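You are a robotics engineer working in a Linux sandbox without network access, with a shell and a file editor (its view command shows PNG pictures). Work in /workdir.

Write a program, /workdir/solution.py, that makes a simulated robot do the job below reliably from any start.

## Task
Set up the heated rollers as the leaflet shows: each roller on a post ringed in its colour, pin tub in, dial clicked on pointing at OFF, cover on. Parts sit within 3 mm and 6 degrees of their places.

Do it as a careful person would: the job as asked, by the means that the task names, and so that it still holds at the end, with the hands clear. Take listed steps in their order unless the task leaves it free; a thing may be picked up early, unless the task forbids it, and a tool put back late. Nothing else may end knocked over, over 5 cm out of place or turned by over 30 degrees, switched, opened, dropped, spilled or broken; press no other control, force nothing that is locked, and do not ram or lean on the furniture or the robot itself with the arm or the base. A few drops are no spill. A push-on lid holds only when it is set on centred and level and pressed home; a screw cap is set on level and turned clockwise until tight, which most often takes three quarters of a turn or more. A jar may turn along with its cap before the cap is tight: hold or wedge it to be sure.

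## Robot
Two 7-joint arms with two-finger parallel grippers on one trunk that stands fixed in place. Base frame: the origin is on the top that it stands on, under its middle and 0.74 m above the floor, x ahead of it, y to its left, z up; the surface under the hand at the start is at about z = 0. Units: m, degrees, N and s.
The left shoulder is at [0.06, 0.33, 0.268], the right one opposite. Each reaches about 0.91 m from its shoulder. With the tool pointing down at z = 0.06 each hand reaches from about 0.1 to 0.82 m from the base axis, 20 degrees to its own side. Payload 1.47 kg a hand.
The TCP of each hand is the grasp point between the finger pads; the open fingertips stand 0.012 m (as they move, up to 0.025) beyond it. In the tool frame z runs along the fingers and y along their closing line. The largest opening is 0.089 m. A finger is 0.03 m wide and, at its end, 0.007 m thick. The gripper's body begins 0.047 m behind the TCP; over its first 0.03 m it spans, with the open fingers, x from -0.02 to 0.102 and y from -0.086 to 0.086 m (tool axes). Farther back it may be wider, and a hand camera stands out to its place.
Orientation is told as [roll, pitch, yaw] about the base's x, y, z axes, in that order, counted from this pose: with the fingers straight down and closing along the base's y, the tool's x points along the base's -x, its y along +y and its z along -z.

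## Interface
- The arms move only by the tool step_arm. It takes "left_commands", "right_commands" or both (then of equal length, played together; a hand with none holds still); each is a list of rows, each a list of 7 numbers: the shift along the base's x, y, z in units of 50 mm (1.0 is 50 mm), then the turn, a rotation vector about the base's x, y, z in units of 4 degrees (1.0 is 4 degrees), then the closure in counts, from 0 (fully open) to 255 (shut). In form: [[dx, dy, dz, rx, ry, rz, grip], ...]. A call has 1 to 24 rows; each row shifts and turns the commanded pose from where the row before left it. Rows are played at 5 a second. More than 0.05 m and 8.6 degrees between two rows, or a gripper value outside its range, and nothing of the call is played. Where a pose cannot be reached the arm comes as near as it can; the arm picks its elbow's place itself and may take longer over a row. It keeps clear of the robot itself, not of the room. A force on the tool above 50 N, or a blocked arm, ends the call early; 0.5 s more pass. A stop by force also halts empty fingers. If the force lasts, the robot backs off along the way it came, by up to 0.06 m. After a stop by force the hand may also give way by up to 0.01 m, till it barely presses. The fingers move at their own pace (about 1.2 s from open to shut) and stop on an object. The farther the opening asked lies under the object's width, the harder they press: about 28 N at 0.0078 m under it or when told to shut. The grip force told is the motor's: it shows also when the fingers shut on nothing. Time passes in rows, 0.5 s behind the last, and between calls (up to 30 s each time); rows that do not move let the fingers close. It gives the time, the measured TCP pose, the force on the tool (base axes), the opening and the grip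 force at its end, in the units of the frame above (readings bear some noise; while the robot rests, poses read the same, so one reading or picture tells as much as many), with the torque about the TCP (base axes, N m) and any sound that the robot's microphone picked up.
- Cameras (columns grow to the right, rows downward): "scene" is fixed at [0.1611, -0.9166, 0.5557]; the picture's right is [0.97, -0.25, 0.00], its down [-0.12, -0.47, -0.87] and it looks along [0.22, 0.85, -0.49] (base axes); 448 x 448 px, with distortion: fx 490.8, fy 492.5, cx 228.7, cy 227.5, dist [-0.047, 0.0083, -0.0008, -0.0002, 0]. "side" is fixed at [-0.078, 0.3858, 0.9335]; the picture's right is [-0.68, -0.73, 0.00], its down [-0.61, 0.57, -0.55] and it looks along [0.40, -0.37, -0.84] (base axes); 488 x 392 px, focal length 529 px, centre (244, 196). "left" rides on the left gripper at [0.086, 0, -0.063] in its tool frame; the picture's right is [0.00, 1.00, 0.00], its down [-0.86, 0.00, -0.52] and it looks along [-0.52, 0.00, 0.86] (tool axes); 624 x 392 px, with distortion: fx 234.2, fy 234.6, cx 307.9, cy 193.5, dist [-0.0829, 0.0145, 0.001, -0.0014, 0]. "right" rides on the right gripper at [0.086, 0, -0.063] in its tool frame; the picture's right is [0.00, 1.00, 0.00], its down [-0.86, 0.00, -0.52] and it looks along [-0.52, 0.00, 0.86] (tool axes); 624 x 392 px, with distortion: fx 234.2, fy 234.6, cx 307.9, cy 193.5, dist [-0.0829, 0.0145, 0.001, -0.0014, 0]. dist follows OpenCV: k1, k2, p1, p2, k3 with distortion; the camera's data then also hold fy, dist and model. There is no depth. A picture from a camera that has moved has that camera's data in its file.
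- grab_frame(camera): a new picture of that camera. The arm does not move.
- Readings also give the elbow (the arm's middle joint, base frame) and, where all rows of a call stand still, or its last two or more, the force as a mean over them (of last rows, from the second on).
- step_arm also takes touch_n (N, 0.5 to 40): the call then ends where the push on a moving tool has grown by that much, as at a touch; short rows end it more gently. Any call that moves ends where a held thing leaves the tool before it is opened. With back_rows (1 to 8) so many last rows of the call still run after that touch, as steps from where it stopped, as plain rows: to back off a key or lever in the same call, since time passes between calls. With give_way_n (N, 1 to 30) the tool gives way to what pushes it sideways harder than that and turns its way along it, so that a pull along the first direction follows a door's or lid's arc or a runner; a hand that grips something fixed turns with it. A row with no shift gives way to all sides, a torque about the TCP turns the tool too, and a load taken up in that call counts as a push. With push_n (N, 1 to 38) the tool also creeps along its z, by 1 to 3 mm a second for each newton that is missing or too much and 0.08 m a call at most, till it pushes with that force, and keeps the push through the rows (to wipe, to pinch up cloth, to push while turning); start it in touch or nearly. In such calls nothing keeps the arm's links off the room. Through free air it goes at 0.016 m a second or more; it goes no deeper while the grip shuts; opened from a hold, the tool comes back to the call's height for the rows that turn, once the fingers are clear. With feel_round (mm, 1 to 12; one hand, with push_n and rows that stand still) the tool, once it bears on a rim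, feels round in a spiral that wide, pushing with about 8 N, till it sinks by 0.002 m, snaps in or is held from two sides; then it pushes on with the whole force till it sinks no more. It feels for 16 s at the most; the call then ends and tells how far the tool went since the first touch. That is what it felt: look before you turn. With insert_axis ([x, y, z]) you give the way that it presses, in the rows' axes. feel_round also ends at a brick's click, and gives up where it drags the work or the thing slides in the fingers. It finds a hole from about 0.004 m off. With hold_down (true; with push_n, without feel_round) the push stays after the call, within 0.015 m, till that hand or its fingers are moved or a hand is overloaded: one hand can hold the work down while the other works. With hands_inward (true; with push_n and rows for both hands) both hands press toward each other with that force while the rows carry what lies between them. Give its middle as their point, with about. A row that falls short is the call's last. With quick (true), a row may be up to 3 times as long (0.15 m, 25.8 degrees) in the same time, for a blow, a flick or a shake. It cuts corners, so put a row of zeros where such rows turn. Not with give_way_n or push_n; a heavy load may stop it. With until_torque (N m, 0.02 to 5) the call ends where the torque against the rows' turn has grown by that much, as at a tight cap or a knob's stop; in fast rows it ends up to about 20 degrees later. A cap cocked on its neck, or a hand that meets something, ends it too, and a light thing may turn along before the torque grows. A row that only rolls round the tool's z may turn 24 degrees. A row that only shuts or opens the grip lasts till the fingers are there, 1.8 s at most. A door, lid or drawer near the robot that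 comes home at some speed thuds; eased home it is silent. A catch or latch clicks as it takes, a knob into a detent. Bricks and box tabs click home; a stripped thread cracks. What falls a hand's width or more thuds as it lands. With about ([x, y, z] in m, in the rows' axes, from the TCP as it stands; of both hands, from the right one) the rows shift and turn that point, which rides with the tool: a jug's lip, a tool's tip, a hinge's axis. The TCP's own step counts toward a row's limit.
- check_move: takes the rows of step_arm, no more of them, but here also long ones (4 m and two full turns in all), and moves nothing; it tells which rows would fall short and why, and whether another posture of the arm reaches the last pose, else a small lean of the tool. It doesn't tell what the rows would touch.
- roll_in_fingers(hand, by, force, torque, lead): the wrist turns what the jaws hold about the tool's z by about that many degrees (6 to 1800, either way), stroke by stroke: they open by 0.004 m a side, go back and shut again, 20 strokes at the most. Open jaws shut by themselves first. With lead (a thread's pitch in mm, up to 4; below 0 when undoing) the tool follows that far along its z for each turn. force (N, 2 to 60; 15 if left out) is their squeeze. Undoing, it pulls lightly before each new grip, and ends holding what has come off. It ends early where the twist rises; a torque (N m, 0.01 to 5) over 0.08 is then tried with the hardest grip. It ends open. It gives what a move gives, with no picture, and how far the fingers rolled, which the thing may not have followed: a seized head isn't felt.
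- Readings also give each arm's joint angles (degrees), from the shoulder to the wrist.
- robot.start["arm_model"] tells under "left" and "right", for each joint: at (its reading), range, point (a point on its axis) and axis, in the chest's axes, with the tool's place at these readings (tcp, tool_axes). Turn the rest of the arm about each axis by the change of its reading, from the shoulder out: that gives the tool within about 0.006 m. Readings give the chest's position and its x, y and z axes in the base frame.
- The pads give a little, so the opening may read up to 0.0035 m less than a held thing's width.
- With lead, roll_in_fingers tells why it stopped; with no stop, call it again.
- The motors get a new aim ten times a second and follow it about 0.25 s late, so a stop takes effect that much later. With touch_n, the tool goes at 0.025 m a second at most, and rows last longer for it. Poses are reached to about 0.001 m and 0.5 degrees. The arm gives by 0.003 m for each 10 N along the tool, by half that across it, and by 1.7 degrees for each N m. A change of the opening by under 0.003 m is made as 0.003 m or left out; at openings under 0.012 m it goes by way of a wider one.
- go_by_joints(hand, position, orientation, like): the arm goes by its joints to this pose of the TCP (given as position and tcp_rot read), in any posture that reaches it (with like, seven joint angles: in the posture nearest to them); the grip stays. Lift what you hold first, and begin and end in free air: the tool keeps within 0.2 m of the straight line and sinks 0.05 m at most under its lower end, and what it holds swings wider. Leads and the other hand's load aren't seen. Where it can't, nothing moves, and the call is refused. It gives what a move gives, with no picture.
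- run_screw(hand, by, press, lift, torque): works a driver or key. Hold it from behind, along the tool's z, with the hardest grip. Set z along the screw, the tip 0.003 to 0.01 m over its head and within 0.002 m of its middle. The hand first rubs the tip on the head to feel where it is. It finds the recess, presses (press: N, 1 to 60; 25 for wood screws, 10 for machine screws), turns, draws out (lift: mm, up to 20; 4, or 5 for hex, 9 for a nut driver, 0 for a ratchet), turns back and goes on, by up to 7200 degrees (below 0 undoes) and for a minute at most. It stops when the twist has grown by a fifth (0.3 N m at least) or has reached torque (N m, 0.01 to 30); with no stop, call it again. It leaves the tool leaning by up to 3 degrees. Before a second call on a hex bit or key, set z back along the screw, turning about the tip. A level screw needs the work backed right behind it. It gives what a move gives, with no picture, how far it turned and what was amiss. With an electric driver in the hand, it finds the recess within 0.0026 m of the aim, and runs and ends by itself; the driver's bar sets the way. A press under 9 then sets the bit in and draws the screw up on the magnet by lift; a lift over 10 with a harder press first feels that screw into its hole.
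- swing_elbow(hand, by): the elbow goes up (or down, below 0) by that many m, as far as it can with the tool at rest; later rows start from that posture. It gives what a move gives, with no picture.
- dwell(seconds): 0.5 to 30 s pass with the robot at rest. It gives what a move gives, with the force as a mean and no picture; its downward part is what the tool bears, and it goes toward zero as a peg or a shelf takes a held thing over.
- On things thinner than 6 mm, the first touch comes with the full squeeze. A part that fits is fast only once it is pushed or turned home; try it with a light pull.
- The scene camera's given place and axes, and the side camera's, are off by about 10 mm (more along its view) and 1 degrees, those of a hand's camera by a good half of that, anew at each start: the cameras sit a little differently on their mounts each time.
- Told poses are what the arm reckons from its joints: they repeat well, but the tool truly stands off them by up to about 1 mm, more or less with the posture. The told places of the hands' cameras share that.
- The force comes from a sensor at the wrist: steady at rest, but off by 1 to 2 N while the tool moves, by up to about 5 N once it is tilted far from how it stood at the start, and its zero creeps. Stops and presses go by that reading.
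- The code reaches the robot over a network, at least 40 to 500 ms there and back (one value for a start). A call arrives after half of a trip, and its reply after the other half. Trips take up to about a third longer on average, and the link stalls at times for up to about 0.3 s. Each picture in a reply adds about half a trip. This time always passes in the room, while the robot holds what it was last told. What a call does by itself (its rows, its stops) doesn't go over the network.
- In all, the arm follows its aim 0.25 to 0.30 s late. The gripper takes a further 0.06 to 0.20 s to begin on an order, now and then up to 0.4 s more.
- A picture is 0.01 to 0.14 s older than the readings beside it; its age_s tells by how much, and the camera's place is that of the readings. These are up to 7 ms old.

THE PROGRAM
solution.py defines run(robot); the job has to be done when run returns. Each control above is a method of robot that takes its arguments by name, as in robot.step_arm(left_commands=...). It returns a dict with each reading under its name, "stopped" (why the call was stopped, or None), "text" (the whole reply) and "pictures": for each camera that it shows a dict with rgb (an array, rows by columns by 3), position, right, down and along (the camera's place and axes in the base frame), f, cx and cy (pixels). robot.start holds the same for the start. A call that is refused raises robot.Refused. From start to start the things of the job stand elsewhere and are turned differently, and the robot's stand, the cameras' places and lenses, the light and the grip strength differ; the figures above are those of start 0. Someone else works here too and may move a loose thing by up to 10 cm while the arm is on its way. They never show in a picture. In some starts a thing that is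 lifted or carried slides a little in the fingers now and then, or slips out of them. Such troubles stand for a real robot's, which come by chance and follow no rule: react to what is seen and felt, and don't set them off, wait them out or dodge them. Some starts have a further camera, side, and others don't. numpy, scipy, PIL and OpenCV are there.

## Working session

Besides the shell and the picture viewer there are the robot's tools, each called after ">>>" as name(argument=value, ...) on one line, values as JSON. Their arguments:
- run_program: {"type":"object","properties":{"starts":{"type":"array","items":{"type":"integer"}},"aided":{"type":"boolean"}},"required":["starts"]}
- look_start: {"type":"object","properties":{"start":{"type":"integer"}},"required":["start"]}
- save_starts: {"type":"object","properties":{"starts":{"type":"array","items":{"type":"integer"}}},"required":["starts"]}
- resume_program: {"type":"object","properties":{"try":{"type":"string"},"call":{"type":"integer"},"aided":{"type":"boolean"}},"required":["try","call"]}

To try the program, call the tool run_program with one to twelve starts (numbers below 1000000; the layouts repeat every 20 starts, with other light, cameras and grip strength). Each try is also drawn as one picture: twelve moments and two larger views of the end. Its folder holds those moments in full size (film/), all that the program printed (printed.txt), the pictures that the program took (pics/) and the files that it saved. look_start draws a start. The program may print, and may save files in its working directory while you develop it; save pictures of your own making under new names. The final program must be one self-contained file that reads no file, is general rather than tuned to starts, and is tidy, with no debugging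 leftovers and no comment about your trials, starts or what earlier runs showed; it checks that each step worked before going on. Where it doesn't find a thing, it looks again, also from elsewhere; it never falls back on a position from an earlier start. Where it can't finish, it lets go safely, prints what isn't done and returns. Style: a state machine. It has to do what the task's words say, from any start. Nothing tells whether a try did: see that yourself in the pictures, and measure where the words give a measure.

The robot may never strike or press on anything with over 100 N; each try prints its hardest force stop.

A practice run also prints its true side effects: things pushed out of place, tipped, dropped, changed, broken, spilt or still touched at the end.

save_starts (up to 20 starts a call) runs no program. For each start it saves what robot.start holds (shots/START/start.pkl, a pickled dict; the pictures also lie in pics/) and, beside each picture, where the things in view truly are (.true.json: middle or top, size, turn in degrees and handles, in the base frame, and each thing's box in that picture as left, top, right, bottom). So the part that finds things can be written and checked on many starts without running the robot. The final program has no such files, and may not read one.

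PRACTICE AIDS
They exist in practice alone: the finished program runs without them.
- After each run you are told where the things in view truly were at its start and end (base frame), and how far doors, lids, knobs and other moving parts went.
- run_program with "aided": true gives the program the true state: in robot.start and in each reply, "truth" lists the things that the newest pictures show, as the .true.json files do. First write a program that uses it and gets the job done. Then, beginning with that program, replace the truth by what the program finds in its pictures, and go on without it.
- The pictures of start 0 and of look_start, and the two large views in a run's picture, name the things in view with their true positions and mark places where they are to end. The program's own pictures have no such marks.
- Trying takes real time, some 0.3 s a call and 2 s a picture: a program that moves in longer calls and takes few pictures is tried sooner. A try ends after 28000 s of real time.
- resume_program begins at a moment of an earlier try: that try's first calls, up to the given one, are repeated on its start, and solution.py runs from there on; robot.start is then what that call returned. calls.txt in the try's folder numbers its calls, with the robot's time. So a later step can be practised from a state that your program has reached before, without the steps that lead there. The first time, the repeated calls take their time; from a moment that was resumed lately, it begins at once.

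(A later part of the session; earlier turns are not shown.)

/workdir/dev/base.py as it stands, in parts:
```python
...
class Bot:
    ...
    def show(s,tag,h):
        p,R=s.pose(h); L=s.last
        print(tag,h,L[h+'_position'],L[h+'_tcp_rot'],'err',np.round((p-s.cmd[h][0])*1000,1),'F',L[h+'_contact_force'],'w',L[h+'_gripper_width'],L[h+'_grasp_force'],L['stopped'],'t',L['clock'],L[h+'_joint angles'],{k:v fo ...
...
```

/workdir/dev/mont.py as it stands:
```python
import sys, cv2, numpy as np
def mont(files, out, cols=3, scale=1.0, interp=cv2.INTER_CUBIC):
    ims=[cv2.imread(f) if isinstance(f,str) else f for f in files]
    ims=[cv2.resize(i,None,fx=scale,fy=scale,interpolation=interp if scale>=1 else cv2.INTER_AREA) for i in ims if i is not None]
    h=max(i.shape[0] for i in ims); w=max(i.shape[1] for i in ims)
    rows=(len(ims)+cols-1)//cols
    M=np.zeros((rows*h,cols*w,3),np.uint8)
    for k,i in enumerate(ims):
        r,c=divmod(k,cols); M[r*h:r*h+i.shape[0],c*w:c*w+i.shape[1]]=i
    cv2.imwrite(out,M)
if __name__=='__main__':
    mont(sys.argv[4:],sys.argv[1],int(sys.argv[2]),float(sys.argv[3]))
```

View /workdir/view/a.png

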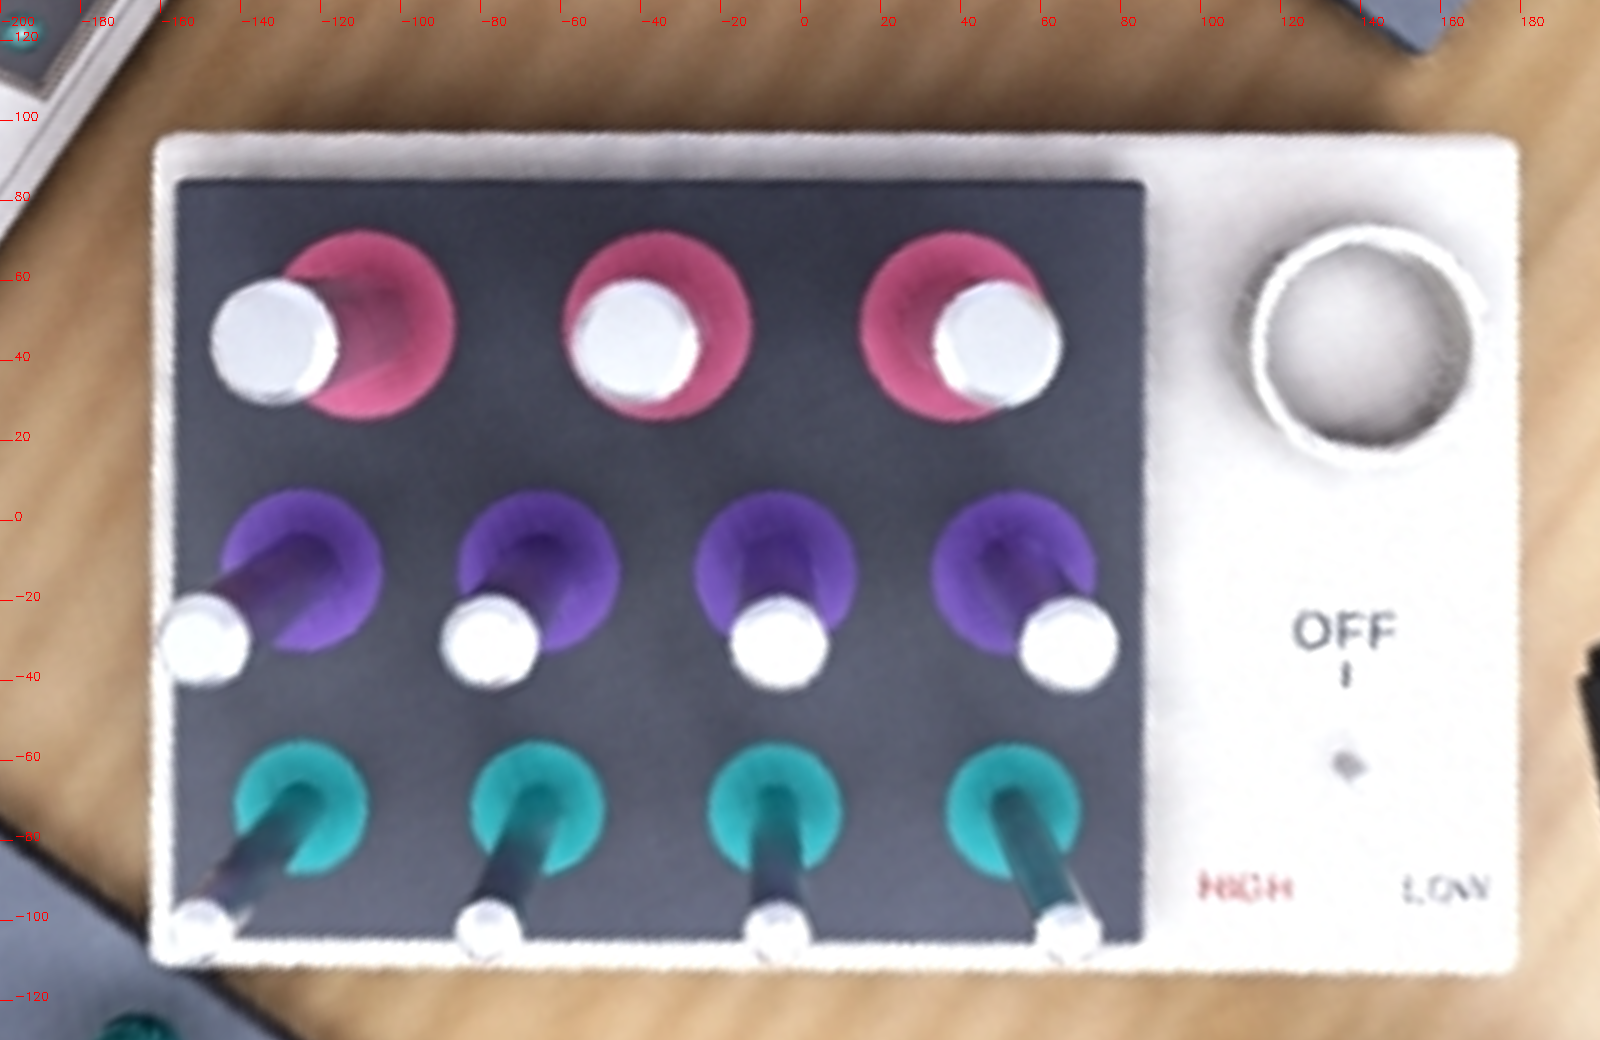

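```bash
cd /workdir; python3 - <<'E'
import cv2,numpy as np,sys
sys.path.insert(0,'dev')
from mont import mont
out=[]
for s in range(20):
    for c in('left','right'):
        im=cv2.imread(f'shots/{s}/pics/000_{c}.png')
        im=cv2.GaussianBlur(im,(0,0),0.8)
        h=cv2.cvtColor(im.astype(np.float32)/255,cv2.COLOR_BGR2HSV)
        m=h[...,2]>0.15
        H,_,_=np.histogram2d(h[...,1][m],h[...,0][m],bins=(100,180),range=((0,1),(0,360)))
        H=np.log1p(H)/np.log1p(300)
        g=cv2.applyColorMap((np.clip(H,0,1)*255).astype(np.uint8)[::-1],cv2.COLORMAP_INFERNO)
        g=cv2.resize(g,(360,130),interpolation=cv2.INTER_NEAREST)
        for x in(30,60,160,200,245,290,315,350): cv2.line(g,(x,0),(x,129),(0,160,0))
        cv2.line(g,(0,int(130*0.7)),(360,int(130*0.7)),(0,160,0))
        cv2.putText(g,f'{s}{c[0]}',(90,15),0,0.5,(255,255,255)); out.append(g)
mont(out,'view/a.png',5,1)
E
```

```text
(no output)
```

View /workdir/view/a.png

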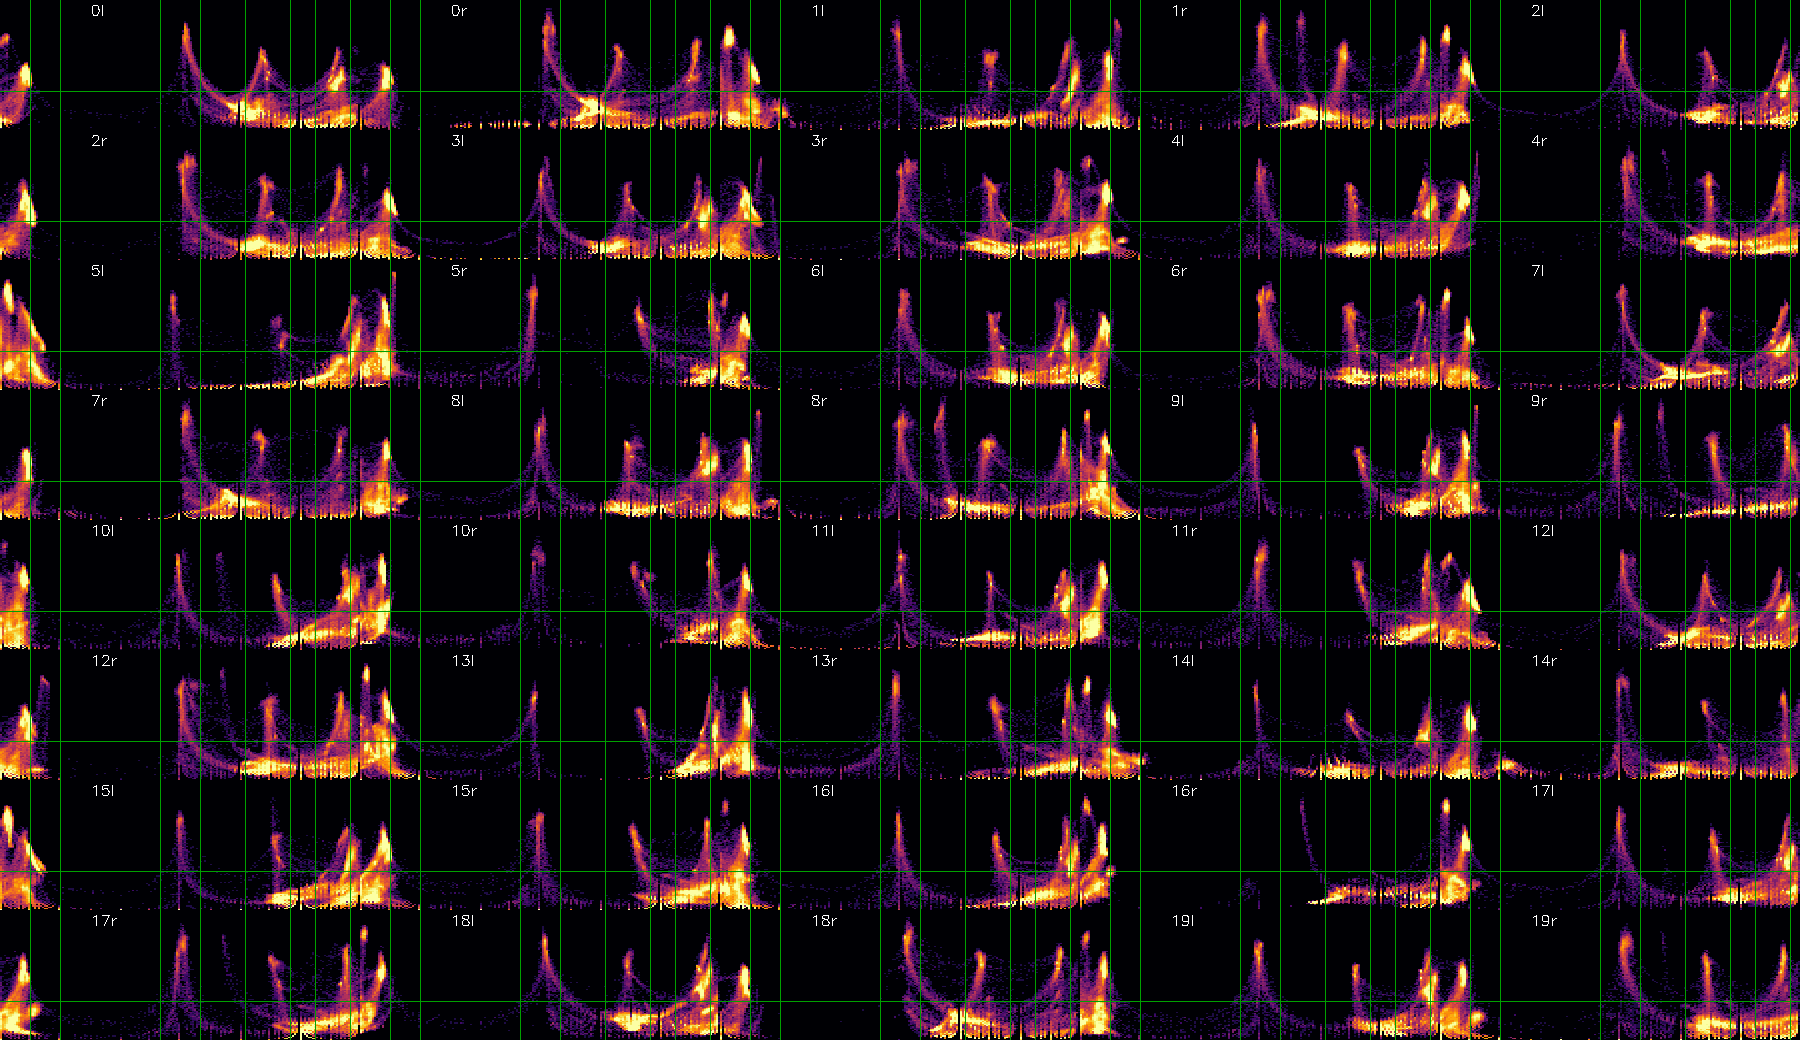

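```bash
mkdir -p /workdir/dev/src; cd /workdir; cat > dev/src/10_geometry.py <<'E'
# ---------------------------------------------------------------- geometry

X_AXIS, Y_AXIS, UP = np.eye(3)


def unit(v):
    v = np.asarray(v, float)
    return v / np.maximum(np.linalg.norm(v, axis=-1, keepdims=True), 1e-12)


def turn(rotvec):
    return Rotation.from_rotvec(rotvec).as_matrix()


def turn_between(a, b):
    """The shortest rotation that takes the unit vector a to b."""
    axis = np.cross(a, b)
    angle = np.arctan2(np.linalg.norm(axis), a @ b)
    if np.linalg.norm(axis) < 1e-9:
        axis = np.cross(a, np.eye(3)[np.argmin(np.abs(a))])
    return turn(unit(axis) * angle)


def degrees_between(a, b):
    return float(np.degrees(np.arccos(np.clip(unit(a) @ unit(b), -1, 1))))


def circle(count):
    angle = (np.arange(count) + 0.5) * 2 * np.pi / count
    return np.c_[np.cos(angle), np.sin(angle), np.zeros(count)]


def grid(*axes):
    return np.stack(np.meshgrid(*axes, indexing="ij"), -1).reshape(-1, len(axes))


class Pose:
    """A place p and axes R (as columns)."""

    def __init__(self, p=(0, 0, 0), R=np.eye(3)):
        self.p = np.array(p, float)
        self.R = np.array(R, float)

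    @staticmethod
    def flat(x, y, yaw, z=0.0):
        return Pose((x, y, z), turn(UP * yaw))

    def __matmul__(self, other):
        return Pose(self.at(other.p), self.R @ other.R)

    def at(self, points):
        return np.asarray(points) @ self.R.T + self.p

    def local(self, points):
        return (np.asarray(points) - self.p) @ self.R

    def inverse(self):
        return Pose(-self.p @ self.R, self.R.T)

    def shifted(self, by):
        return Pose(self.p + by, self.R)

    def nudged(self, step):
        """Shifted by step[:3] and turned about its own place by step[3:]."""
        return Pose(self.p + step[:3], turn(step[3:6]) @ self.R)

    def step_to(self, other):
        return np.r_[other.p - self.p, Rotation.from_matrix(other.R @ self.R.T).as_rotvec()]

    @property
    def axis(self):
        return self.R[:, 2]

    @property
    def tilt(self):
        return degrees_between(self.axis, UP)


def outside_distance(excess):
    """Signed distance of a box-like solid from the excess over each of its half sizes."""
    return np.linalg.norm(np.maximum(excess, 0), axis=-1) + np.minimum(excess.max(-1), 0)


class Box:
    def __init__(self, frame, low, high):
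        self.half = (np.array(high) - low) / 2
        self.pose = frame @ Pose((np.array(high) + low) / 2)
        self.radius = np.linalg.norm(self.half)

    def distance(self, points):
        return outside_distance(np.abs(self.pose.local(points)) - self.half)

    def corners(self):
        return self.pose.at(grid(*[(-h, h) for h in self.half]))

    def skin(self, spacing):
        counts = np.ceil(2 * self.half / spacing).astype(int) + 1
        points = grid(*[np.linspace(-h, h, n) for h, n in zip(self.half, counts)])
        return self.pose.at(points[(np.abs(points) > self.half - 1e-9).any(1)])


class Cylinder:
    """Stands along its frame's z axis, from low to high."""

    def __init__(self, frame, radius, low, high):
        self.half = np.array([radius, (high - low) / 2])
        self.pose = frame @ Pose(UP * (high + low) / 2)
        self.radius = np.linalg.norm(self.half)

    def distance(self, points):
        q = self.pose.local(points)
        return outside_distance(np.stack([np.hypot(q[..., 0], q[..., 1]), np.abs(q[..., 2])], -1) - self.half)

    def corners(self):
        rim = circle(20) * self.half[0]
        return self.pose.at(np.r_[rim - UP * self.half[1], rim + UP * self.half[1]])

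    def skin(self, spacing):
        rim = circle(int(2 * np.pi * self.half[0] / spacing) + 4) * self.half[0]
        levels = np.linspace(-self.half[1], self.half[1], int(2 * self.half[1] / spacing) + 2)
        return self.pose.at(np.concatenate([rim + UP * z for z in levels] + [np.outer(levels[[0, -1]], UP)]))


def rod(start, end, radius):
    length = np.linalg.norm(end - start)
    return Cylinder(Pose(start, turn_between(UP, (end - start) / length)), radius, 0, length)


def distances(solids, points, far=0.05):
    """Each point's distance from the nearest solid; anything over far reads as far."""
    flat = points.reshape(-1, 3)
    nearest = np.full(len(flat), far)
    if len(flat):
        low, high = flat.min(0), flat.max(0)
        squares = (flat ** 2).sum(1)
        for solid in solids:
            centre, reach = solid.pose.p, solid.radius + far
            if np.linalg.norm(centre - np.clip(centre, low, high)) < reach:
                near = np.flatnonzero(squares - 2 * flat @ centre < reach ** 2 - centre @ centre)
                nearest[near] = np.minimum(nearest[near], solid.distance(flat[near]))
    return nearest.reshape(points.shape[:-1])


def solve_robust(misfit, start, prior, scale, rounds=4):
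    """Gauss-Newton that ignores misfits far over scale; prior(x) gives misfits in standard deviations."""
    x = np.array(start, float)
    for _ in range(rounds):
        r, s = misfit(x), prior(x)
        steps = np.eye(len(x)) * 1e-5
        J = np.stack([misfit(x + d) - r for d in steps], 1) / 1e-5
        S = np.stack([prior(x + d) - s for d in steps], 1) / 1e-5
        w = 1 / (1 + (r / scale) ** 2) ** 2
        x -= np.linalg.solve(J.T @ (J * w[:, None]) + S.T @ S, J.T @ (w * r) + S.T @ s)
    return x


E
cat > dev/src/20_gripper.py <<'E'
# ---------------------------------------------------------------- the gripper's shape

FULL_OPENING = 0.089
TOOL_DOWN = np.diag([-1.0, 1.0, -1.0])
KNUCKLE_LENGTH = 0.055


def knuckle_angle(opening):
    return np.arcsin((opening / 2 - 0.009) / KNUCKLE_LENGTH)


def tip_reach(opening):
    """How far the fingertips stand beyond the TCP."""
    return KNUCKLE_LENGTH * np.cos(knuckle_angle(opening)) - 0.030


def link_bar(start, end, half_width, half_thickness):
    start, end = np.r_[0, start], np.r_[0, end]
    frame = Pose(start, turn_between(UP, unit(end - start)))
    low = np.array([-half_width, -half_thickness, -0.003])
    return Box(frame, low, -low + UP * np.linalg.norm(end - start))


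def finger_solids(opening):
    """Both fingers with their links, in the tool frame."""
    y, tip = opening / 2, tip_reach(opening)
    swing = knuckle_angle(opening) + np.radians(40)
    hub = np.array([0.035, -0.091])
    bulge = hub + 0.047 * np.array([np.sin(swing), np.cos(swing)])
    inner, outer = np.array([y + 0.011, tip - 0.046]), np.array([y + 0.026, tip - 0.061])
    one = [Box(Pose(), (-0.016, y, tip - 0.040), (0.016, y + 0.007, tip)),
           Box(Pose(), (-0.008, y + 0.007, tip - 0.045), (0.008, y + 0.0135, tip - 0.009)),
           link_bar(inner, (0.020, -0.076), 0.015, 0.008),
           link_bar(inner, outer, 0.007, 0.008),
           link_bar(outer, bulge, 0.006, 0.006),
           link_bar(bulge, hub, 0.006, 0.006)]
    other_side = Pose(R=turn(UP * np.pi))
    return one + [Box(other_side @ box.pose, -box.half, box.half) for box in one]


PALM_SOLIDS = [Box(Pose(), (-0.016, -0.038, -0.062), (0.016, 0.038, -0.047)),
               Box(Pose(), (-0.022, -0.052, -0.085), (0.022, 0.052, -0.062)),
               Box(Pose(), (-0.032, -0.052, -0.110), (0.032, 0.052, -0.085))]
WRIST_SOLIDS = [Cylinder(Pose(), 0.043, -0.180, -0.110),
                Box(Pose(), (-0.062, -0.016, -0.135), (-0.030, 0.016, -0.085)),
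                Box(Pose(), (0.070, -0.014, -0.082), (0.104, 0.014, -0.047)),
                rod(np.array([0.086, 0, -0.068]), np.array([0.030, 0, -0.135]), 0.007)]


@lru_cache(maxsize=None)
def gripper_skin(opening_mm):
    """Points on the hand, in the tool frame."""
    fingers = finger_solids(opening_mm / 1000)
    tips = [box.skin(0.0055) for box in fingers[0:2] + fingers[6:8]]
    rest = [solid.skin(0.016) for solid in fingers[2:6] + fingers[8:] + PALM_SOLIDS + WRIST_SOLIDS]
    points = np.concatenate(tips + rest)
    return points[distances(PALM_SOLIDS + WRIST_SOLIDS, points) > -0.002]


E
cat > dev/src/30_view.py <<'E'
# ---------------------------------------------------------------- pictures

HUES = {"pink": (336, 19, 0.24), "purple": (266, 24, 0.28), "teal": (181, 24, 0.26),
        "yellow": (48, 9, 0.55), "wood": (29, 13, 0.25)}


def ramp(value, low, high):
    return np.clip((value - low) / (high - low), 0, 1)


def neutral_gain(pictures):
    """Channel gains that turn the pale parts of these pictures grey."""
    pixels = np.concatenate([picture["rgb"][::3, ::3].reshape(-1, 3) for picture in pictures]) / 255
    top = pixels.max(1)
    pale = pixels[(top > 0.5) & (top < 0.98) & (top - pixels.min(1) < 0.25 * top)]
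    if len(pale) < 100:
        return np.ones(3)
    return 1 / np.median(pale / pale.mean(1, keepdims=True), axis=0)


class Camera:
    """What is learnt about one hand camera: its colour cast and how it truly sits on its mount."""

    def __init__(self, gain):
        self.gain = gain
        self.correction = np.zeros(6)
        self.calibrated = False


class View:
    """One picture of a hand camera. tool is the TCP's pose; solids are what may hide things in it."""

    def __init__(self, picture, camera, tool, opening, solids=()):
        self.camera, self.tool, self.opening, self.solids = camera, tool, opening, list(solids)
        self.rgb = picture["rgb"]
        axes = np.c_[picture["right"], picture["down"], picture["along"]]
        self.told = Pose(picture["position"], Rotation.from_matrix(axes).as_matrix())
        self.focal = np.array([picture["f"], picture.get("fy", picture["f"])], float)
        self.centre = np.array([picture["cx"], picture["cy"]], float)
        self.dist = np.array(picture.get("dist", np.zeros(5)), float)
        self.size = np.array(self.rgb.shape[1::-1])
        self.cache = {}

    def eye(self, correction=None):
        correction = self.camera.correction if correction is None else correction
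        return self.told @ Pose(correction[:3], turn(correction[3:]))

    def project(self, points, eye=None):
        q = (eye or self.eye()).local(points)
        depth = np.maximum(q[..., 2], 1e-3)
        x, y = q[..., 0] / depth, q[..., 1] / depth
        k1, k2, p1, p2, k3 = self.dist
        r = np.minimum(x * x + y * y, 4.0)
        bend = 1 + r * (k1 + r * (k2 + r * k3))
        return np.stack([x * bend + 2 * p1 * x * y + p2 * (r + 2 * x * x),
                         y * bend + p1 * (r + 2 * y * y) + 2 * p2 * x * y], -1) * self.focal + self.centre

    def on_level(self, pixels, z):
        """Where the pixels' lines of sight meet the height z."""
        matrix = np.array([[self.focal[0], 0, self.centre[0]], [0, self.focal[1], self.centre[1]], [0, 0, 1]])
        plain = cv2.undistortPoints(np.array(pixels, float).reshape(-1, 1, 2), matrix, self.dist).reshape(-1, 2)
        eye = self.eye()
        rays = np.c_[plain, np.ones(len(plain))] @ eye.R.T
        return eye.p + rays * ((z - eye.p[2]) / np.minimum(rays[:, 2], -1e-3))[:, None]

    def channel(self, name):
        if name not in self.cache:
            self.cache[name] = self.compute(name).astype(np.float32)
        return self.cache[name]

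    def compute(self, name):
        if name == "colour":
            return self.rgb / 255 * self.camera.gain
        if name == "hsv":
            return cv2.cvtColor(cv2.GaussianBlur(self.channel("colour"), (0, 0), 0.7), cv2.COLOR_RGB2HSV)
        hue, saturation, value = self.channel("hsv").transpose(2, 0, 1)
        if name == "white":
            return value * (1 - saturation)
        if name == "dark":
            return -0.5 * np.log(value + 0.06)
        if name == "grey":
            return ramp(saturation, 0.36, 0.26) * ramp(value, 0.1, 0.16)
        if name == "roller":
            return np.max([self.channel(colour) for colour in ("pink", "purple", "teal")], 0)
        middle, spread, least = HUES[name]
        off = np.abs((hue - middle + 180) % 360 - 180)
        return (ramp(off, spread + 4, spread - 4) * ramp(saturation, least - 0.06, least + 0.06)
                * ramp(value, 0.05, 0.10))

    def free(self):
        """1 where the picture is not hidden by the hand itself or at its border."""
        key = ("free", self.camera.calibrated)
        if key not in self.cache:
            mask = np.ones(self.rgb.shape[:2], np.uint8)
            for solid in finger_solids(self.opening) + PALM_SOLIDS:
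                pixels = np.clip(self.project(self.tool.at(solid.corners())), -2000, 2000)
                cv2.fillConvexPoly(mask, cv2.convexHull(np.round(pixels).astype(np.int32)), 0)
            width = 5 if self.camera.calibrated else 41
            mask = cv2.erode(mask, np.ones((width, width), np.uint8))
            mask[:3], mask[-3:], mask[:, :3], mask[:, -3:] = 0, 0, 0, 0
            self.cache[key] = mask.astype(np.float32)
        return self.cache[key]

    def sees(self, points, solids=(), margin=0.0005):
        """Which points lie in the picture with none of the solids before them."""
        seen = sample(self.free(), self.project(points)) > 0.99
        eye = self.eye().p
        for solid in list(solids) + self.solids:
            index = np.flatnonzero(seen)
            seen[index] = ~crosses(solid, points[index], eye, margin)
        return seen


def crosses(solid, points, eye, margin):
    """Whether the lines from the points to the eye pass through the solid."""
    start, end = solid.pose.local(points), solid.pose.local(eye)
    along = end - start
    along[np.abs(along) < 1e-9] = 1e-9
    round_solid = isinstance(solid, Cylinder)
    half = (solid.half[[0, 0, 1]] if round_solid else solid.half) + margin
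    first, second = (-half - start) / along, (half - start) / along
    enter, leave = np.minimum(first, second).max(1), np.maximum(first, second).min(1)
    if round_solid:
        a, b = (along[:, :2] ** 2).sum(1), (along[:, :2] * start[:, :2]).sum(1)
        root = np.sqrt(np.maximum(b * b - a * ((start[:, :2] ** 2).sum(1) - half[0] ** 2), 0))
        enter, leave = np.maximum(enter, (-b - root) / a), np.minimum(leave, (-b + root) / a)
    return np.maximum(enter, 0.002 / np.linalg.norm(along, axis=1)) < np.minimum(leave, 1)


def sample(image, pixels):
    flat = np.clip(pixels.reshape(-1, 2), -9, 9999).astype(np.float32)
    count = len(flat)
    flat = np.concatenate([flat, np.zeros((1024 - count % 1024, 2), np.float32)]).reshape(-1, 1024, 2)
    values = cv2.remap(image, flat, None, cv2.INTER_LINEAR, borderMode=cv2.BORDER_REPLICATE)
    return values.reshape((-1,) + image.shape[2:])[:count].reshape(pixels.shape[:-1] + image.shape[2:])


class Outline:
    """Points on a thing's edge in its own frame, with the edge's direction, the way out of it,
    and the channel that is higher inside than outside."""

    def __init__(self, points, tangents, outward, channel):
        self.points, self.channel = points, channel
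        self.tangents = np.broadcast_to(tangents, points.shape)
        self.outward = np.broadcast_to(outward, points.shape)


def disc_outline(centre, radius, channel, count=24):
    ring = circle(count)
    return Outline(centre + ring * radius, np.cross(UP, ring), ring, channel)


def line_outline(start, end, outward, channel, count):
    share = np.linspace(0.06, 0.94, count)[:, None]
    return Outline(start + share * (end - start), unit(end - start), np.array(outward, float), channel)


def cylinder_outlines(eye, radius, low, high, channel, ends=(True, True)):
    """The silhouette of a cylinder on the z axis as seen from eye."""
    ring = circle(28)
    facing = ring @ eye > radius
    outlines = []
    for z, sign, wanted in ((low, -1, ends[0]), (high, 1, ends[1])):
        rim = ring[facing != (sign * (eye[2] - z) > 0)]
        if wanted and len(rim):
            outlines.append(Outline(rim * radius + UP * z, np.cross(UP, rim), rim + sign * UP, channel))
    distance = np.hypot(eye[0], eye[1])
    if distance > radius * 1.05:
        for sign in (-1, 1):
            side = turn(UP * sign * np.arccos(radius / distance)) @ unit([eye[0], eye[1], 0])
            count = int(np.clip((high - low) / 0.005, 3, 12))
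            outlines.append(line_outline(side * radius + UP * low, side * radius + UP * high, side, channel, count))
    return outlines


def box_outlines(eye, low, high, channel, spacing=0.004):
    """The silhouette of an upright box as seen from eye."""
    bounds = np.array([low, high], float)
    outlines = []
    for i, j, k in ((0, 1, 2), (1, 2, 0), (2, 0, 1)):
        for side_i, side_j in grid((0, 1), (0, 1)):
            outward, start = np.zeros(3), bounds[0].copy()
            outward[[i, j]] = 2 * side_i - 1, 2 * side_j - 1
            start[[i, j]] = bounds[side_i, i], bounds[side_j, j]
            facing = (eye - start) * outward > 0
            if facing[i] != facing[j]:
                end = start.copy()
                end[k] = bounds[1, k]
                outlines.append(line_outline(start, end, outward, channel, int((end[k] - start[k]) / spacing) + 1))
    return outlines


class Edges:
    """Where a view shows the edges that a thing at this pose should have, searched within reach pixels."""

    def __init__(self, view, pose, outlines, reach, solids=()):
        self.view = view
        points = np.concatenate([o.points for o in outlines] + [np.zeros((0, 3))])
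        seen = view.sees(pose.at(points), solids) if len(points) else np.zeros(0, bool)
        self.expected = int(seen.sum())
        self.points, self.normals, self.targets = points[:0], np.zeros((0, 2)), np.zeros(0)
        if not self.expected:
            return
        points = points[seen]
        tangents = np.concatenate([o.tangents for o in outlines])[seen]
        outward = np.concatenate([o.outward for o in outlines])[seen]
        channels = np.concatenate([[o.channel] * len(o.points) for o in outlines])[seen]
        pixels, ahead, beyond = view.project(pose.at([points, points + 1e-4 * tangents, points + 1e-4 * outward]))
        normals = unit((ahead - pixels)[:, ::-1] * (1, -1))
        normals *= np.where(((beyond - pixels) * normals).sum(1) < 0, -1, 1)[:, None]

        offsets = np.arange(-reach - 1.5, reach + 1.51, 0.5)
        lines = pixels[:, None] + offsets[:, None] * normals[:, None]
        profiles = np.zeros(lines.shape[:2])
        for name in np.unique(channels):
            profiles[channels == name] = sample(view.channel(name), lines[channels == name])
        offsets = offsets[3:-3]
        drop = profiles[:, :-6] + profiles[:, 1:-5] - profiles[:, 5:-1] - profiles[:, 6:]
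        best = np.argmax(drop * (1 - 0.4 * (offsets / reach) ** 2), 1)
        strength = drop[np.arange(len(best)), best] / 2
        least = np.where(np.isin(channels, list(HUES)), 0.35, 0.07)

        # The colour's change across the edge, summed up, places it to a fraction of a pixel.
        found = offsets[best]
        for _ in range(2):
            across = found[:, None] + np.arange(-2.25, 2.26, 0.5)
            colours = sample(view.channel("colour"), pixels[:, None] + across[..., None] * normals[:, None])
            outside = colours[:, -2:].mean(1, keepdims=True)
            change = colours[:, :2].mean(1, keepdims=True) - outside
            share = ((colours - outside) * change).sum(2) / ((change ** 2).sum(2) + 1e-6)
            found = found + np.clip(0.5 * share.sum(1) - 2.5, -1, 1)
        good = (strength > least) & (sample(view.free(), pixels + (found[:, None] + 1) * normals) > 0.99)
        self.points, self.normals = points[good], normals[good]
        self.targets = ((pixels * normals).sum(1) + found)[good]

    def misfit(self, pose, eye=None):
        return (self.view.project(pose.at(self.points), eye) * self.normals).sum(1) - self.targets


class Fit:
    """A pose drawn onto the edges of several views. support is the share of its outline that they show."""

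    def __init__(self, pose, outlines, views, spread, solids=(), reaches=(6, 4, 2.5, 2), rule=None):
        start, spread = pose, np.array(spread, float)

        def prior(step):
            moved = pose.nudged(step)
            return np.r_[start.step_to(moved) / spread, rule(moved) if rule else ()]

        for reach in reaches:
            edges = [Edges(view, pose, outlines(pose.local(view.eye().p)), reach, solids) for view in views]
            step = solve_robust(lambda x: np.concatenate([e.misfit(pose.nudged(x)) for e in edges]),
                                np.zeros(6), prior, 0.6 * reach, 3)
            pose = pose.nudged(step)
        self.pose = pose
        self.hits = np.array([(np.abs(e.misfit(pose)) < 1.2).sum() for e in edges])
        self.expected = np.array([e.expected for e in edges])
        self.support = self.hits.sum() / max(self.expected.sum(), 12)


E
cat > dev/src/00_head.py <<'E'
from functools import lru_cache

import cv2
import numpy as np
from scipy.spatial.transform import Rotation

E
cat > dev/off.py <<'E'
import glob,pickle,sys,os,json,time
_d=os.path.dirname(os.path.abspath(__file__))
for _f in sorted(glob.glob(_d+'/src/*.py')): exec(compile(open(_f).read(),_f,'exec'),globals())
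sys.path.insert(0,_d)
from mont import mont
np.set_printoptions(precision=4,suppress=True,linewidth=170)
def load(run,pat='v*.pkl'):
    D=[pickle.load(open(f,'rb')) for f in sorted(glob.glob(run+'/'+pat))]
    cams={}
    for c in('left','right'):
        p=[d['pic'] for d in D if d.get('cam','right')==c]
        if p: cams[c]=Camera(neutral_gain(p[:1]))
    V=[]
    for d in D:
        c=d.get('cam','right'); r=d['read']
        tool=Pose(r[c+'_position'],Rotation.from_euler('xyz',r[c+'_tcp_rot'],degrees=True).as_matrix()@TOOL_DOWN)
        v=View(d['pic'],cams[c],tool,r[c+'_gripper_width']); v.side=c; v.d=d; V.append(v)
    return V
def truth(start):
    T=[]
    for c in('scene','left','right','side'):
        for t in json.load(open(f'/workdir/shots/{start%20}/pics/000_{c}.true.json'))['things']:
            if not any(u['name']==t['name'] and u['centre']==t['centre'] for u in T): T.append(t)
    return T
def draw(v,pts,k=2,im=None,col=(0,255,0)):
    if im is None: im=cv2.resize(v.rgb[...,::-1],None,fx=k,fy=k,interpolation=cv2.INTER_CUBIC)
    for u in v.project(np.reshape(pts,(-1,3))):
        if np.abs(u).max()<2000: cv2.circle(im,tuple(np.round(((u+0.5)*k-0.5)*16).astype(int).tolist()),14,col,-1,cv2.LINE_AA,4)
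    return im
E
cat > dev/dims.py <<'E'
from off import *
from scipy.optimize import least_squares
names='xc pp pq y0 y1 y2 r0 r1 r2 zp t0 t1 t2 zt px py pyc'.split()
g0=np.array([-0.043,0.071,0.057,0.055,-0.003,-0.06,0.023,0.0195,0.016,0.048,0.012,0.009,0.006,0.1,0.1165,0.0915,0])
def posts(g):
    return [(c,np.array([g[0]+(g[1] if c==0 else g[2])*k,g[3+c],0])) for c in range(3) for k in((-1,0,1) if c==0 else(-1.5,-.5,.5,1.5))]
def outl(g,eye):
    o=[]
    for c,p in posts(g):
        o.append(disc_outline(p+UP*g[9],g[6+c],('pink','purple','teal')[c]))
        d=disc_outline(p+UP*g[13],g[10+c],'white',16); k=d.outward@(eye-p)<0
        o.append(Outline(d.points[k],d.tangents[k],d.outward[k],'white'))
    for ax,s in((0,-1),(0,1),(1,-1),(1,1)):
        n=np.eye(3)[ax]*s; t=np.eye(3)[1-ax]; h=g[14:16]; c=np.array([g[0],g[16],0])+n*h[ax]
        z=0.041 if (eye-c)@n>0 else g[9]
        o.append(line_outline(c-t*h[1-ax]+UP*z,c+t*h[1-ax]+UP*z,n,'dark',20))
    return o
for run,s in(('004_start0',0),('004_start2',2),('004_start5',5),('004_start14',14)):
    V=load('/workdir/runs/'+run); V=V[:5]+V[10:15]
    H=[t for t in truth(s) if t['name']=='roller heater'][0]
    x=np.r_[H['centre'][:2],np.radians(H['yaw']),np.zeros(12),g0]; x0=x.copy()
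    def corr(x,v): return x[3:9] if v.side=='left' else x[9:15]
    for it,reach in enumerate((12,10,8,5,3,2,2)):
        pose=Pose.flat(*x[:3]); g=x[15:]; E=[]
        for v in V:
            v.camera.correction=corr(x,v).copy(); eye=pose.local(v.eye().p); o=outl(g,eye)
            sol=[Cylinder(pose@Pose(p),g[10+c]-0.001,0.04,0.097) for c,p in posts(g)]
            e=Edges(v,pose,o,reach,sol); allp=np.concatenate([a.points for a in o])
            e.idx=np.array([np.argmin(np.abs(allp-p).sum(1)) for p in e.points],int); e.eye=eye; E.append(e)
            # linear model of the points in g
            e.J=np.stack([(np.concatenate([a.points for a in outl(g+d*1e-7,eye)])-allp)[e.idx]/1e-7 for d in np.eye(len(g))],-1)
        def mis(y):
            P=Pose.flat(*y[:3])
            return np.concatenate([(e.view.project(P.at(e.points+e.J@(y[15:]-g)),e.view.eye(corr(y,e.view)))*e.normals).sum(1)-e.targets for e in E])
        sp=np.r_[0.0003,0.0003,0.05,[0.005]*3,[0.01]*3,[0.005]*3,[0.01]*3,[0.003 if it>1 else 1e-5]*len(g)]; sp[-1]=1e-5 if it<2 else 0.003
        x=solve_robust(mis,x,lambda y:(y-x0)/sp,reach*0.6)
    r=mis(x)
    print(run,'n',len(r),'med %.2f'%np.median(np.abs(r)),'pose err',(x-x0)[:3]*[1000,1000,57.3],'\n  L',x[3:9]*[1e3,1e3,1e3,57,57,57],'R',x[9:15]*[1e3,1e3,1e3,57,57,57])
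    print('  ',' '.join('%s %.1f'%(n,a*1000) for n,a in zip(names,x[15:])))
    print('   per view med',np.round([np.median(np.abs((e.view.project(Pose.flat(*x[:3]).at(e.points),e.view.eye(corr(x,e.view)))*e.normals).sum(1)-e.targets)) for e in E],2))
    pickle.dump(x,open(f'/workdir/dev/cal_{s}.pkl','wb'))
E
cd dev; time python3 dims.py
```

```text
004_start0 n 3248 med 0.20 pose err [ 0.0062 -0.0147  0.4479] 
  L [-4.0011 -1.8409 -6.57   -0.4598  0.3198 -0.5113] R [-5.548  -9.6535 10.7734  0.3025  0.157  -0.7232]
   xc -42.6 pp 69.7 pq 55.8 y0 55.1 y1 -2.6 y2 -58.3 r0 22.0 r1 19.0 r2 15.6 zp 46.5 t0 12.1 t1 9.0 t2 6.0 zt 95.8 px 114.4 py 89.7 pyc -0.6
   per view med [0.1  0.23 0.12 0.28 0.26 0.12 0.14 0.28 0.32 0.33]
004_start2 n 3602 med 0.16 pose err [-0.0117 -0.0167  0.156 ] 
  L [ 4.8903  5.2569 -1.7693 -0.2661 -0.3411  0.2336] R [-3.1519  0.2776  3.2496 -0.0992 -0.1517 -0.7257]
   xc -42.2 pp 70.0 pq 56.0 y0 55.4 y1 -2.6 y2 -58.6 r0 22.3 r1 19.2 r2 15.8 zp 50.5 t0 12.1 t1 9.2 t2 6.2 zt 99.5 px 115.0 py 89.9 pyc -0.4
   per view med [0.12 0.19 0.2  0.16 0.14 0.12 0.12 0.24 0.12 0.2 ]
004_start5 n 3616 med 0.20 pose err [ 0.0204  0.0491 -0.3825] 
  L [ 3.3123  2.2421  7.2444  0.2846 -0.2571  0.0952] R [ 6.6347  0.0098 -5.5445  0.0396  0.3114 -0.2182]
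   xc -41.6 pp 70.2 pq 56.1 y0 56.4 y1 -1.8 y2 -57.8 r0 22.3 r1 19.2 r2 15.7 zp 50.2 t0 12.3 t1 9.3 t2 6.2 zt 99.0 px 115.2 py 90.4 pyc 0.4
   per view med [0.17 0.22 0.18 0.22 0.25 0.14 0.23 0.22 0.31 0.16]
004_start14 n 3579 med 0.25 pose err [ 0.0489 -0.0045 -0.0295] 
  L [-0.8668  4.6051 -1.2896  0.3798 -0.4359 -0.384 ] R [ 3.2999  2.6861 15.3268  0.2922  0.3792  0.299 ]
   xc -43.0 pp 70.2 pq 56.2 y0 56.4 y1 -1.8 y2 -57.9 r0 22.2 r1 19.1 r2 15.6 zp 52.2 t0 12.3 t1 9.2 t2 6.1 zt 100.7 px 115.2 py 90.3 pyc 0.3
   per view med [0.15 0.35 0.37 0.31 0.26 0.15 0.33 0.22 0.29 0.21]
real	0m18.110s
user	0m22.991s
sys	0m0.511s
```

```bash
cd /workdir; cat > dev/src/40_heater.py <<'E'
# ---------------------------------------------------------------- the heater

TABLE_LOW, TABLE_HIGH = np.array([0.03, -0.78]), np.array([0.72, 0.78])
BOARD_TOP = 0.008

# The heater's frame lies on the table under its middle: x toward the controls, y toward the pink row.
BODY_HALF, BODY_TOP = np.array([0.1675, 0.1025]), 0.042
PLATE_MIDDLE, PLATE_HALF, PLATE_TOP = np.array([-0.0425, 0, 0]), np.array([0.115, 0.090]), 0.050
POST_TOP, POST_CHAMFER = 0.102, 0.0025
POST_RADIUS = {"pink": 0.012, "purple": 0.009, "teal": 0.006}
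RING_RADIUS = {"pink": 0.022, "purple": 0.019, "teal": 0.0155}
POSTS = ([("pink", PLATE_MIDDLE + (0.070 * k, 0.056, 0)) for k in (-1, 0, 1)]
         + [("purple", PLATE_MIDDLE + (0.056 * k, -0.002, 0)) for k in (-1.5, -0.5, 0.5, 1.5)]
         + [("teal", PLATE_MIDDLE + (0.056 * k, -0.058, 0)) for k in (-1.5, -0.5, 0.5, 1.5)])
WELL, WELL_RADIUS, WELL_TOP = np.array([0.1225, 0.050, 0]), 0.029, 0.054
SPINDLE, SPINDLE_TOP = np.array([0.1225, -0.050, 0]), 0.054
OFF_DIRECTION = Y_AXIS


def heater_solids(pose):
    solids = [Box(pose, np.r_[-BODY_HALF, 0], np.r_[BODY_HALF, BODY_TOP]),
              Box(pose @ Pose(PLATE_MIDDLE), np.r_[-PLATE_HALF, BODY_TOP], np.r_[PLATE_HALF, PLATE_TOP]),
              Cylinder(pose @ Pose(WELL), WELL_RADIUS, BODY_TOP, WELL_TOP),
              Cylinder(pose @ Pose(SPINDLE), 0.003, BODY_TOP, SPINDLE_TOP)]
    return solids + post_solids(pose)


def post_solids(pose, top=POST_TOP):
    return [Cylinder(pose @ Pose(place), POST_RADIUS[colour], PLATE_TOP, top) for colour, place in POSTS]


def heater_outlines(eye):
    outlines = []
    for colour, place in POSTS:
        outlines.append(disc_outline(place + UP * PLATE_TOP, RING_RADIUS[colour], colour))
        tip = disc_outline(place + UP * (POST_TOP - POST_CHAMFER), POST_RADIUS[colour], "white", 16)
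        far = tip.outward @ (eye - place) < 0
        outlines.append(Outline(tip.points[far], tip.tangents[far], tip.outward[far], "white"))
    for i, sign in grid((0, 1), (-1, 1)):
        outward, half = np.eye(3)[i] * sign, np.eye(3)[1 - i] * PLATE_HALF[1 - i]
        middle = PLATE_MIDDLE + outward * PLATE_HALF[i]
        middle = middle + UP * (BODY_TOP if (eye - middle) @ outward > 0 else PLATE_TOP - 0.001)
        outlines.append(line_outline(middle - half, middle + half, outward, "dark", 24))
    return outlines


class Chart:
    """A grid over the table on which views are laid out at some height."""

    def __init__(self, cell, low=TABLE_LOW, high=TABLE_HIGH):
        self.cell, self.low = cell, np.array(low, float)
        axes = [np.arange(a, b, cell) for a, b in zip(low, high)]
        self.shape = tuple(len(axis) for axis in axes)
        self.xy = grid(*axes)

    def lay(self, views, z, value, solids=()):
        """value(view) at each cell for each view; NaN where the view doesn't show the cell."""
        points = np.c_[self.xy, np.full(len(self.xy), z)]
        layers = [np.where(view.sees(points, solids), sample(value(view), view.project(points)), np.nan)
                  for view in views]
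        return np.array(layers, np.float32).reshape((-1,) + self.shape)

    def mean(self, views, z, value, unseen=0.0, solids=()):
        layers = self.lay(views, z, value, solids)
        count = np.isfinite(layers).sum(0)
        return np.where(count > 0, np.nansum(layers, 0) / np.maximum(count, 1), unseen).astype(np.float32)

    def read(self, chart, points):
        return sample(chart, ((points[..., :2] - self.low) / self.cell)[..., ::-1])

    def match(self, terms, yaws):
        """The best flat pose for a pattern: terms are (chart, points in the thing's frame, weight)."""
        best = (-np.inf, None)
        for yaw in yaws:
            score = np.zeros(self.shape, np.float32)
            for chart, points, weight in terms:
                cells = np.round(np.atleast_2d(points) @ turn(UP * yaw).T / self.cell).astype(int)[:, :2]
                half = np.abs(cells).max()
                kernel = np.zeros((2 * half + 1, 2 * half + 1), np.float32)
                np.add.at(kernel, tuple((cells + half).T), weight / len(cells))
                score += cv2.filter2D(chart, -1, kernel, borderType=cv2.BORDER_CONSTANT)
            if score.max() > best[0]:
                best = (float(score.max()), Pose.flat(*self.xy[score.argmax()], yaw))
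        return best


def spot_heater(views):
    """The heater's rough pose from the pattern of its rings, or None."""
    chart = Chart(0.004)
    terms = []
    for colour, radius in RING_RADIUS.items():
        seen = chart.mean(views, PLATE_TOP, lambda view: view.channel(colour))
        rings = [place + circle(8) * radius * 0.7 for other, place in POSTS if other == colour]
        terms.append((cv2.GaussianBlur(seen, (0, 0), 0.8), np.concatenate(rings), 1 / 3))
    score, pose = chart.match(terms, np.radians(np.arange(0, 360, 3)))
    return pose if score > 0.3 else None


def fit_heater(pose, views, spread, solids=(), reaches=(6, 4, 2.5, 2)):
    return Fit(pose, heater_outlines, views, spread, post_solids(pose, POST_TOP - 0.006) + list(solids), reaches)


def fingertip_outlines(opening):
    """The edges of the finger pads that stand out against what lies below, in the tool frame."""
    y, tip = opening / 2, tip_reach(opening)
    outlines = []
    for sign in (-1, 1):
        flip = np.array([1, sign, 1])
        for start, end, outward in (((0.011, y, tip), (-0.011, y, tip), (0, -1, 0)),
                                    ((-PAD_HALF, y, tip - 0.005), (-PAD_HALF, y, tip - 0.035), (0, -1, 0))):
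            outlines.append(line_outline(flip * start, flip * end, flip * outward, "dark", 10))
    return outlines


PAD_HALF = 0.016


def calibrate(camera, views, pose, pose_spread):
    """Find how the camera sits on its mount from its views of the heater. Gives the heater's fit."""
    spread = np.r_[pose_spread, [0.006] * 3, [0.012] * 3] / 6
    state = np.r_[np.zeros(6), camera.correction]
    posts = post_solids(pose, POST_TOP - 0.006)
    for reach in (14, 10, 7, 4, 2.5, 2):
        now = pose.nudged(state[:6])
        camera.correction = state[6:]
        edges = [Edges(view, now, heater_outlines(now.local(view.eye().p)), reach, posts) for view in views]
        state = solve_robust(
            lambda x: np.concatenate([e.misfit(pose.nudged(x[:6]), e.view.eye(x[6:])) for e in edges]),
            state, lambda x: x / spread, 0.6 * reach)
        posts = post_solids(pose.nudged(state[:6]), POST_TOP - 0.006)
    camera.correction, camera.calibrated = state[6:], True
    return fit_heater(pose.nudged(state[:6]), views, [1e-4] * 6, reaches=(2,))


E
cat > dev/t1.py <<'E'
from off import *
ims=[]
for run,s in(('004_start0',0),('004_start2',2),('004_start5',5),('004_start14',14)):
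    V=load('/workdir/runs/'+run)
    H=[t for t in truth(s) if t['name']=='roller heater'][0]
    for W in (V[:5],V[10:15]):
        t=time.time(); p=spot_heater(W[:1]); t1=time.time()
        f=calibrate(W[0].camera,W,p,[0.03,0.03,0.0003,0.001,0.001,0.2])
        print(s,W[0].side,(p.p[:2]-H['centre'][:2])*1000,(f.pose.p-[*H['centre'][:2],0])*1000,'%.2f'%(np.degrees(np.arctan2(f.pose.R[1,0],f.pose.R[0,0]))-H['yaw']),'sup %.2f'%f.support,W[0].camera.correction*[1e3,1e3,1e3,57,57,57],'%.1f %.1f'%(t1-t,time.time()-t1))
        v=W[1]
        pts=np.concatenate([o.points for o in fingertip_outlines(v.opening)]+[b.corners() for b in finger_solids(v.opening)[0:2]+finger_solids(v.opening)[6:8]])
        im=draw(v,v.tool.at(pts),3); im=np.clip(im.astype(float)*1.5,0,255).astype(np.uint8)
        ims.append(np.hstack([im[700:1100,420:760],im[700:1100,1130:1470]]))
mont(ims[:6],'../view/a.png',3,0.95)
E
cd dev; time python3 t1.py
```

```text
0 right [11.  5.] [-0.037   0.0818  0.0779] -0.22 sup 0.96 [-3.6618 -8.7663  6.4635  0.3148 -0.1585  0.0203] 2.0 0.5
0 left [-1.  5.] [-0.3393  1.1243 -0.0687] -0.11 sup 0.97 [ -2.9839  -0.0677 -10.9519  -0.2731   0.1698  -0.1041] 2.0 0.5
2 right [-1.  7.] [-0.1124  0.7919  0.0691] -0.49 sup 0.96 [-2.72   -0.7061  3.8347 -0.2781 -0.2388 -0.1577] 2.0 0.5
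2 left [ 7. -1.] [-0.4211  0.3419 -0.0165] 0.56 sup 0.96 [ 3.6282  4.4811 -0.6785 -0.3952 -0.0992 -0.0654] 1.9 0.5
5 right [ 4. -7.] [ 1.2978  0.5246 -0.0201] -0.44 sup 0.96 [ 6.7699 -0.468  -3.9356 -0.0585  0.2648 -0.1077] 2.0 0.5
5 left [4. 1.] [ 0.9712 -0.0502  0.05  ] -0.17 sup 0.95 [ 2.1118  1.4866  8.1585  0.1422 -0.0215 -0.1372] 2.0 0.5
14 right [-2. -7.] [0.0333 0.6838 0.142 ] -0.06 sup 0.96 [ 3.0177  1.6454 17.8219  0.1754  0.4114  0.237 ] 2.1 0.5
14 left [-2. -3.] [ 0.6554 -0.168  -0.0186] 0.05 sup 0.96 [-1.5909  3.6886  2.4952  0.2961 -0.3106 -0.3468] 2.0 0.5
real	0m21.854s
user	0m20.593s
sys	0m1.064s
```

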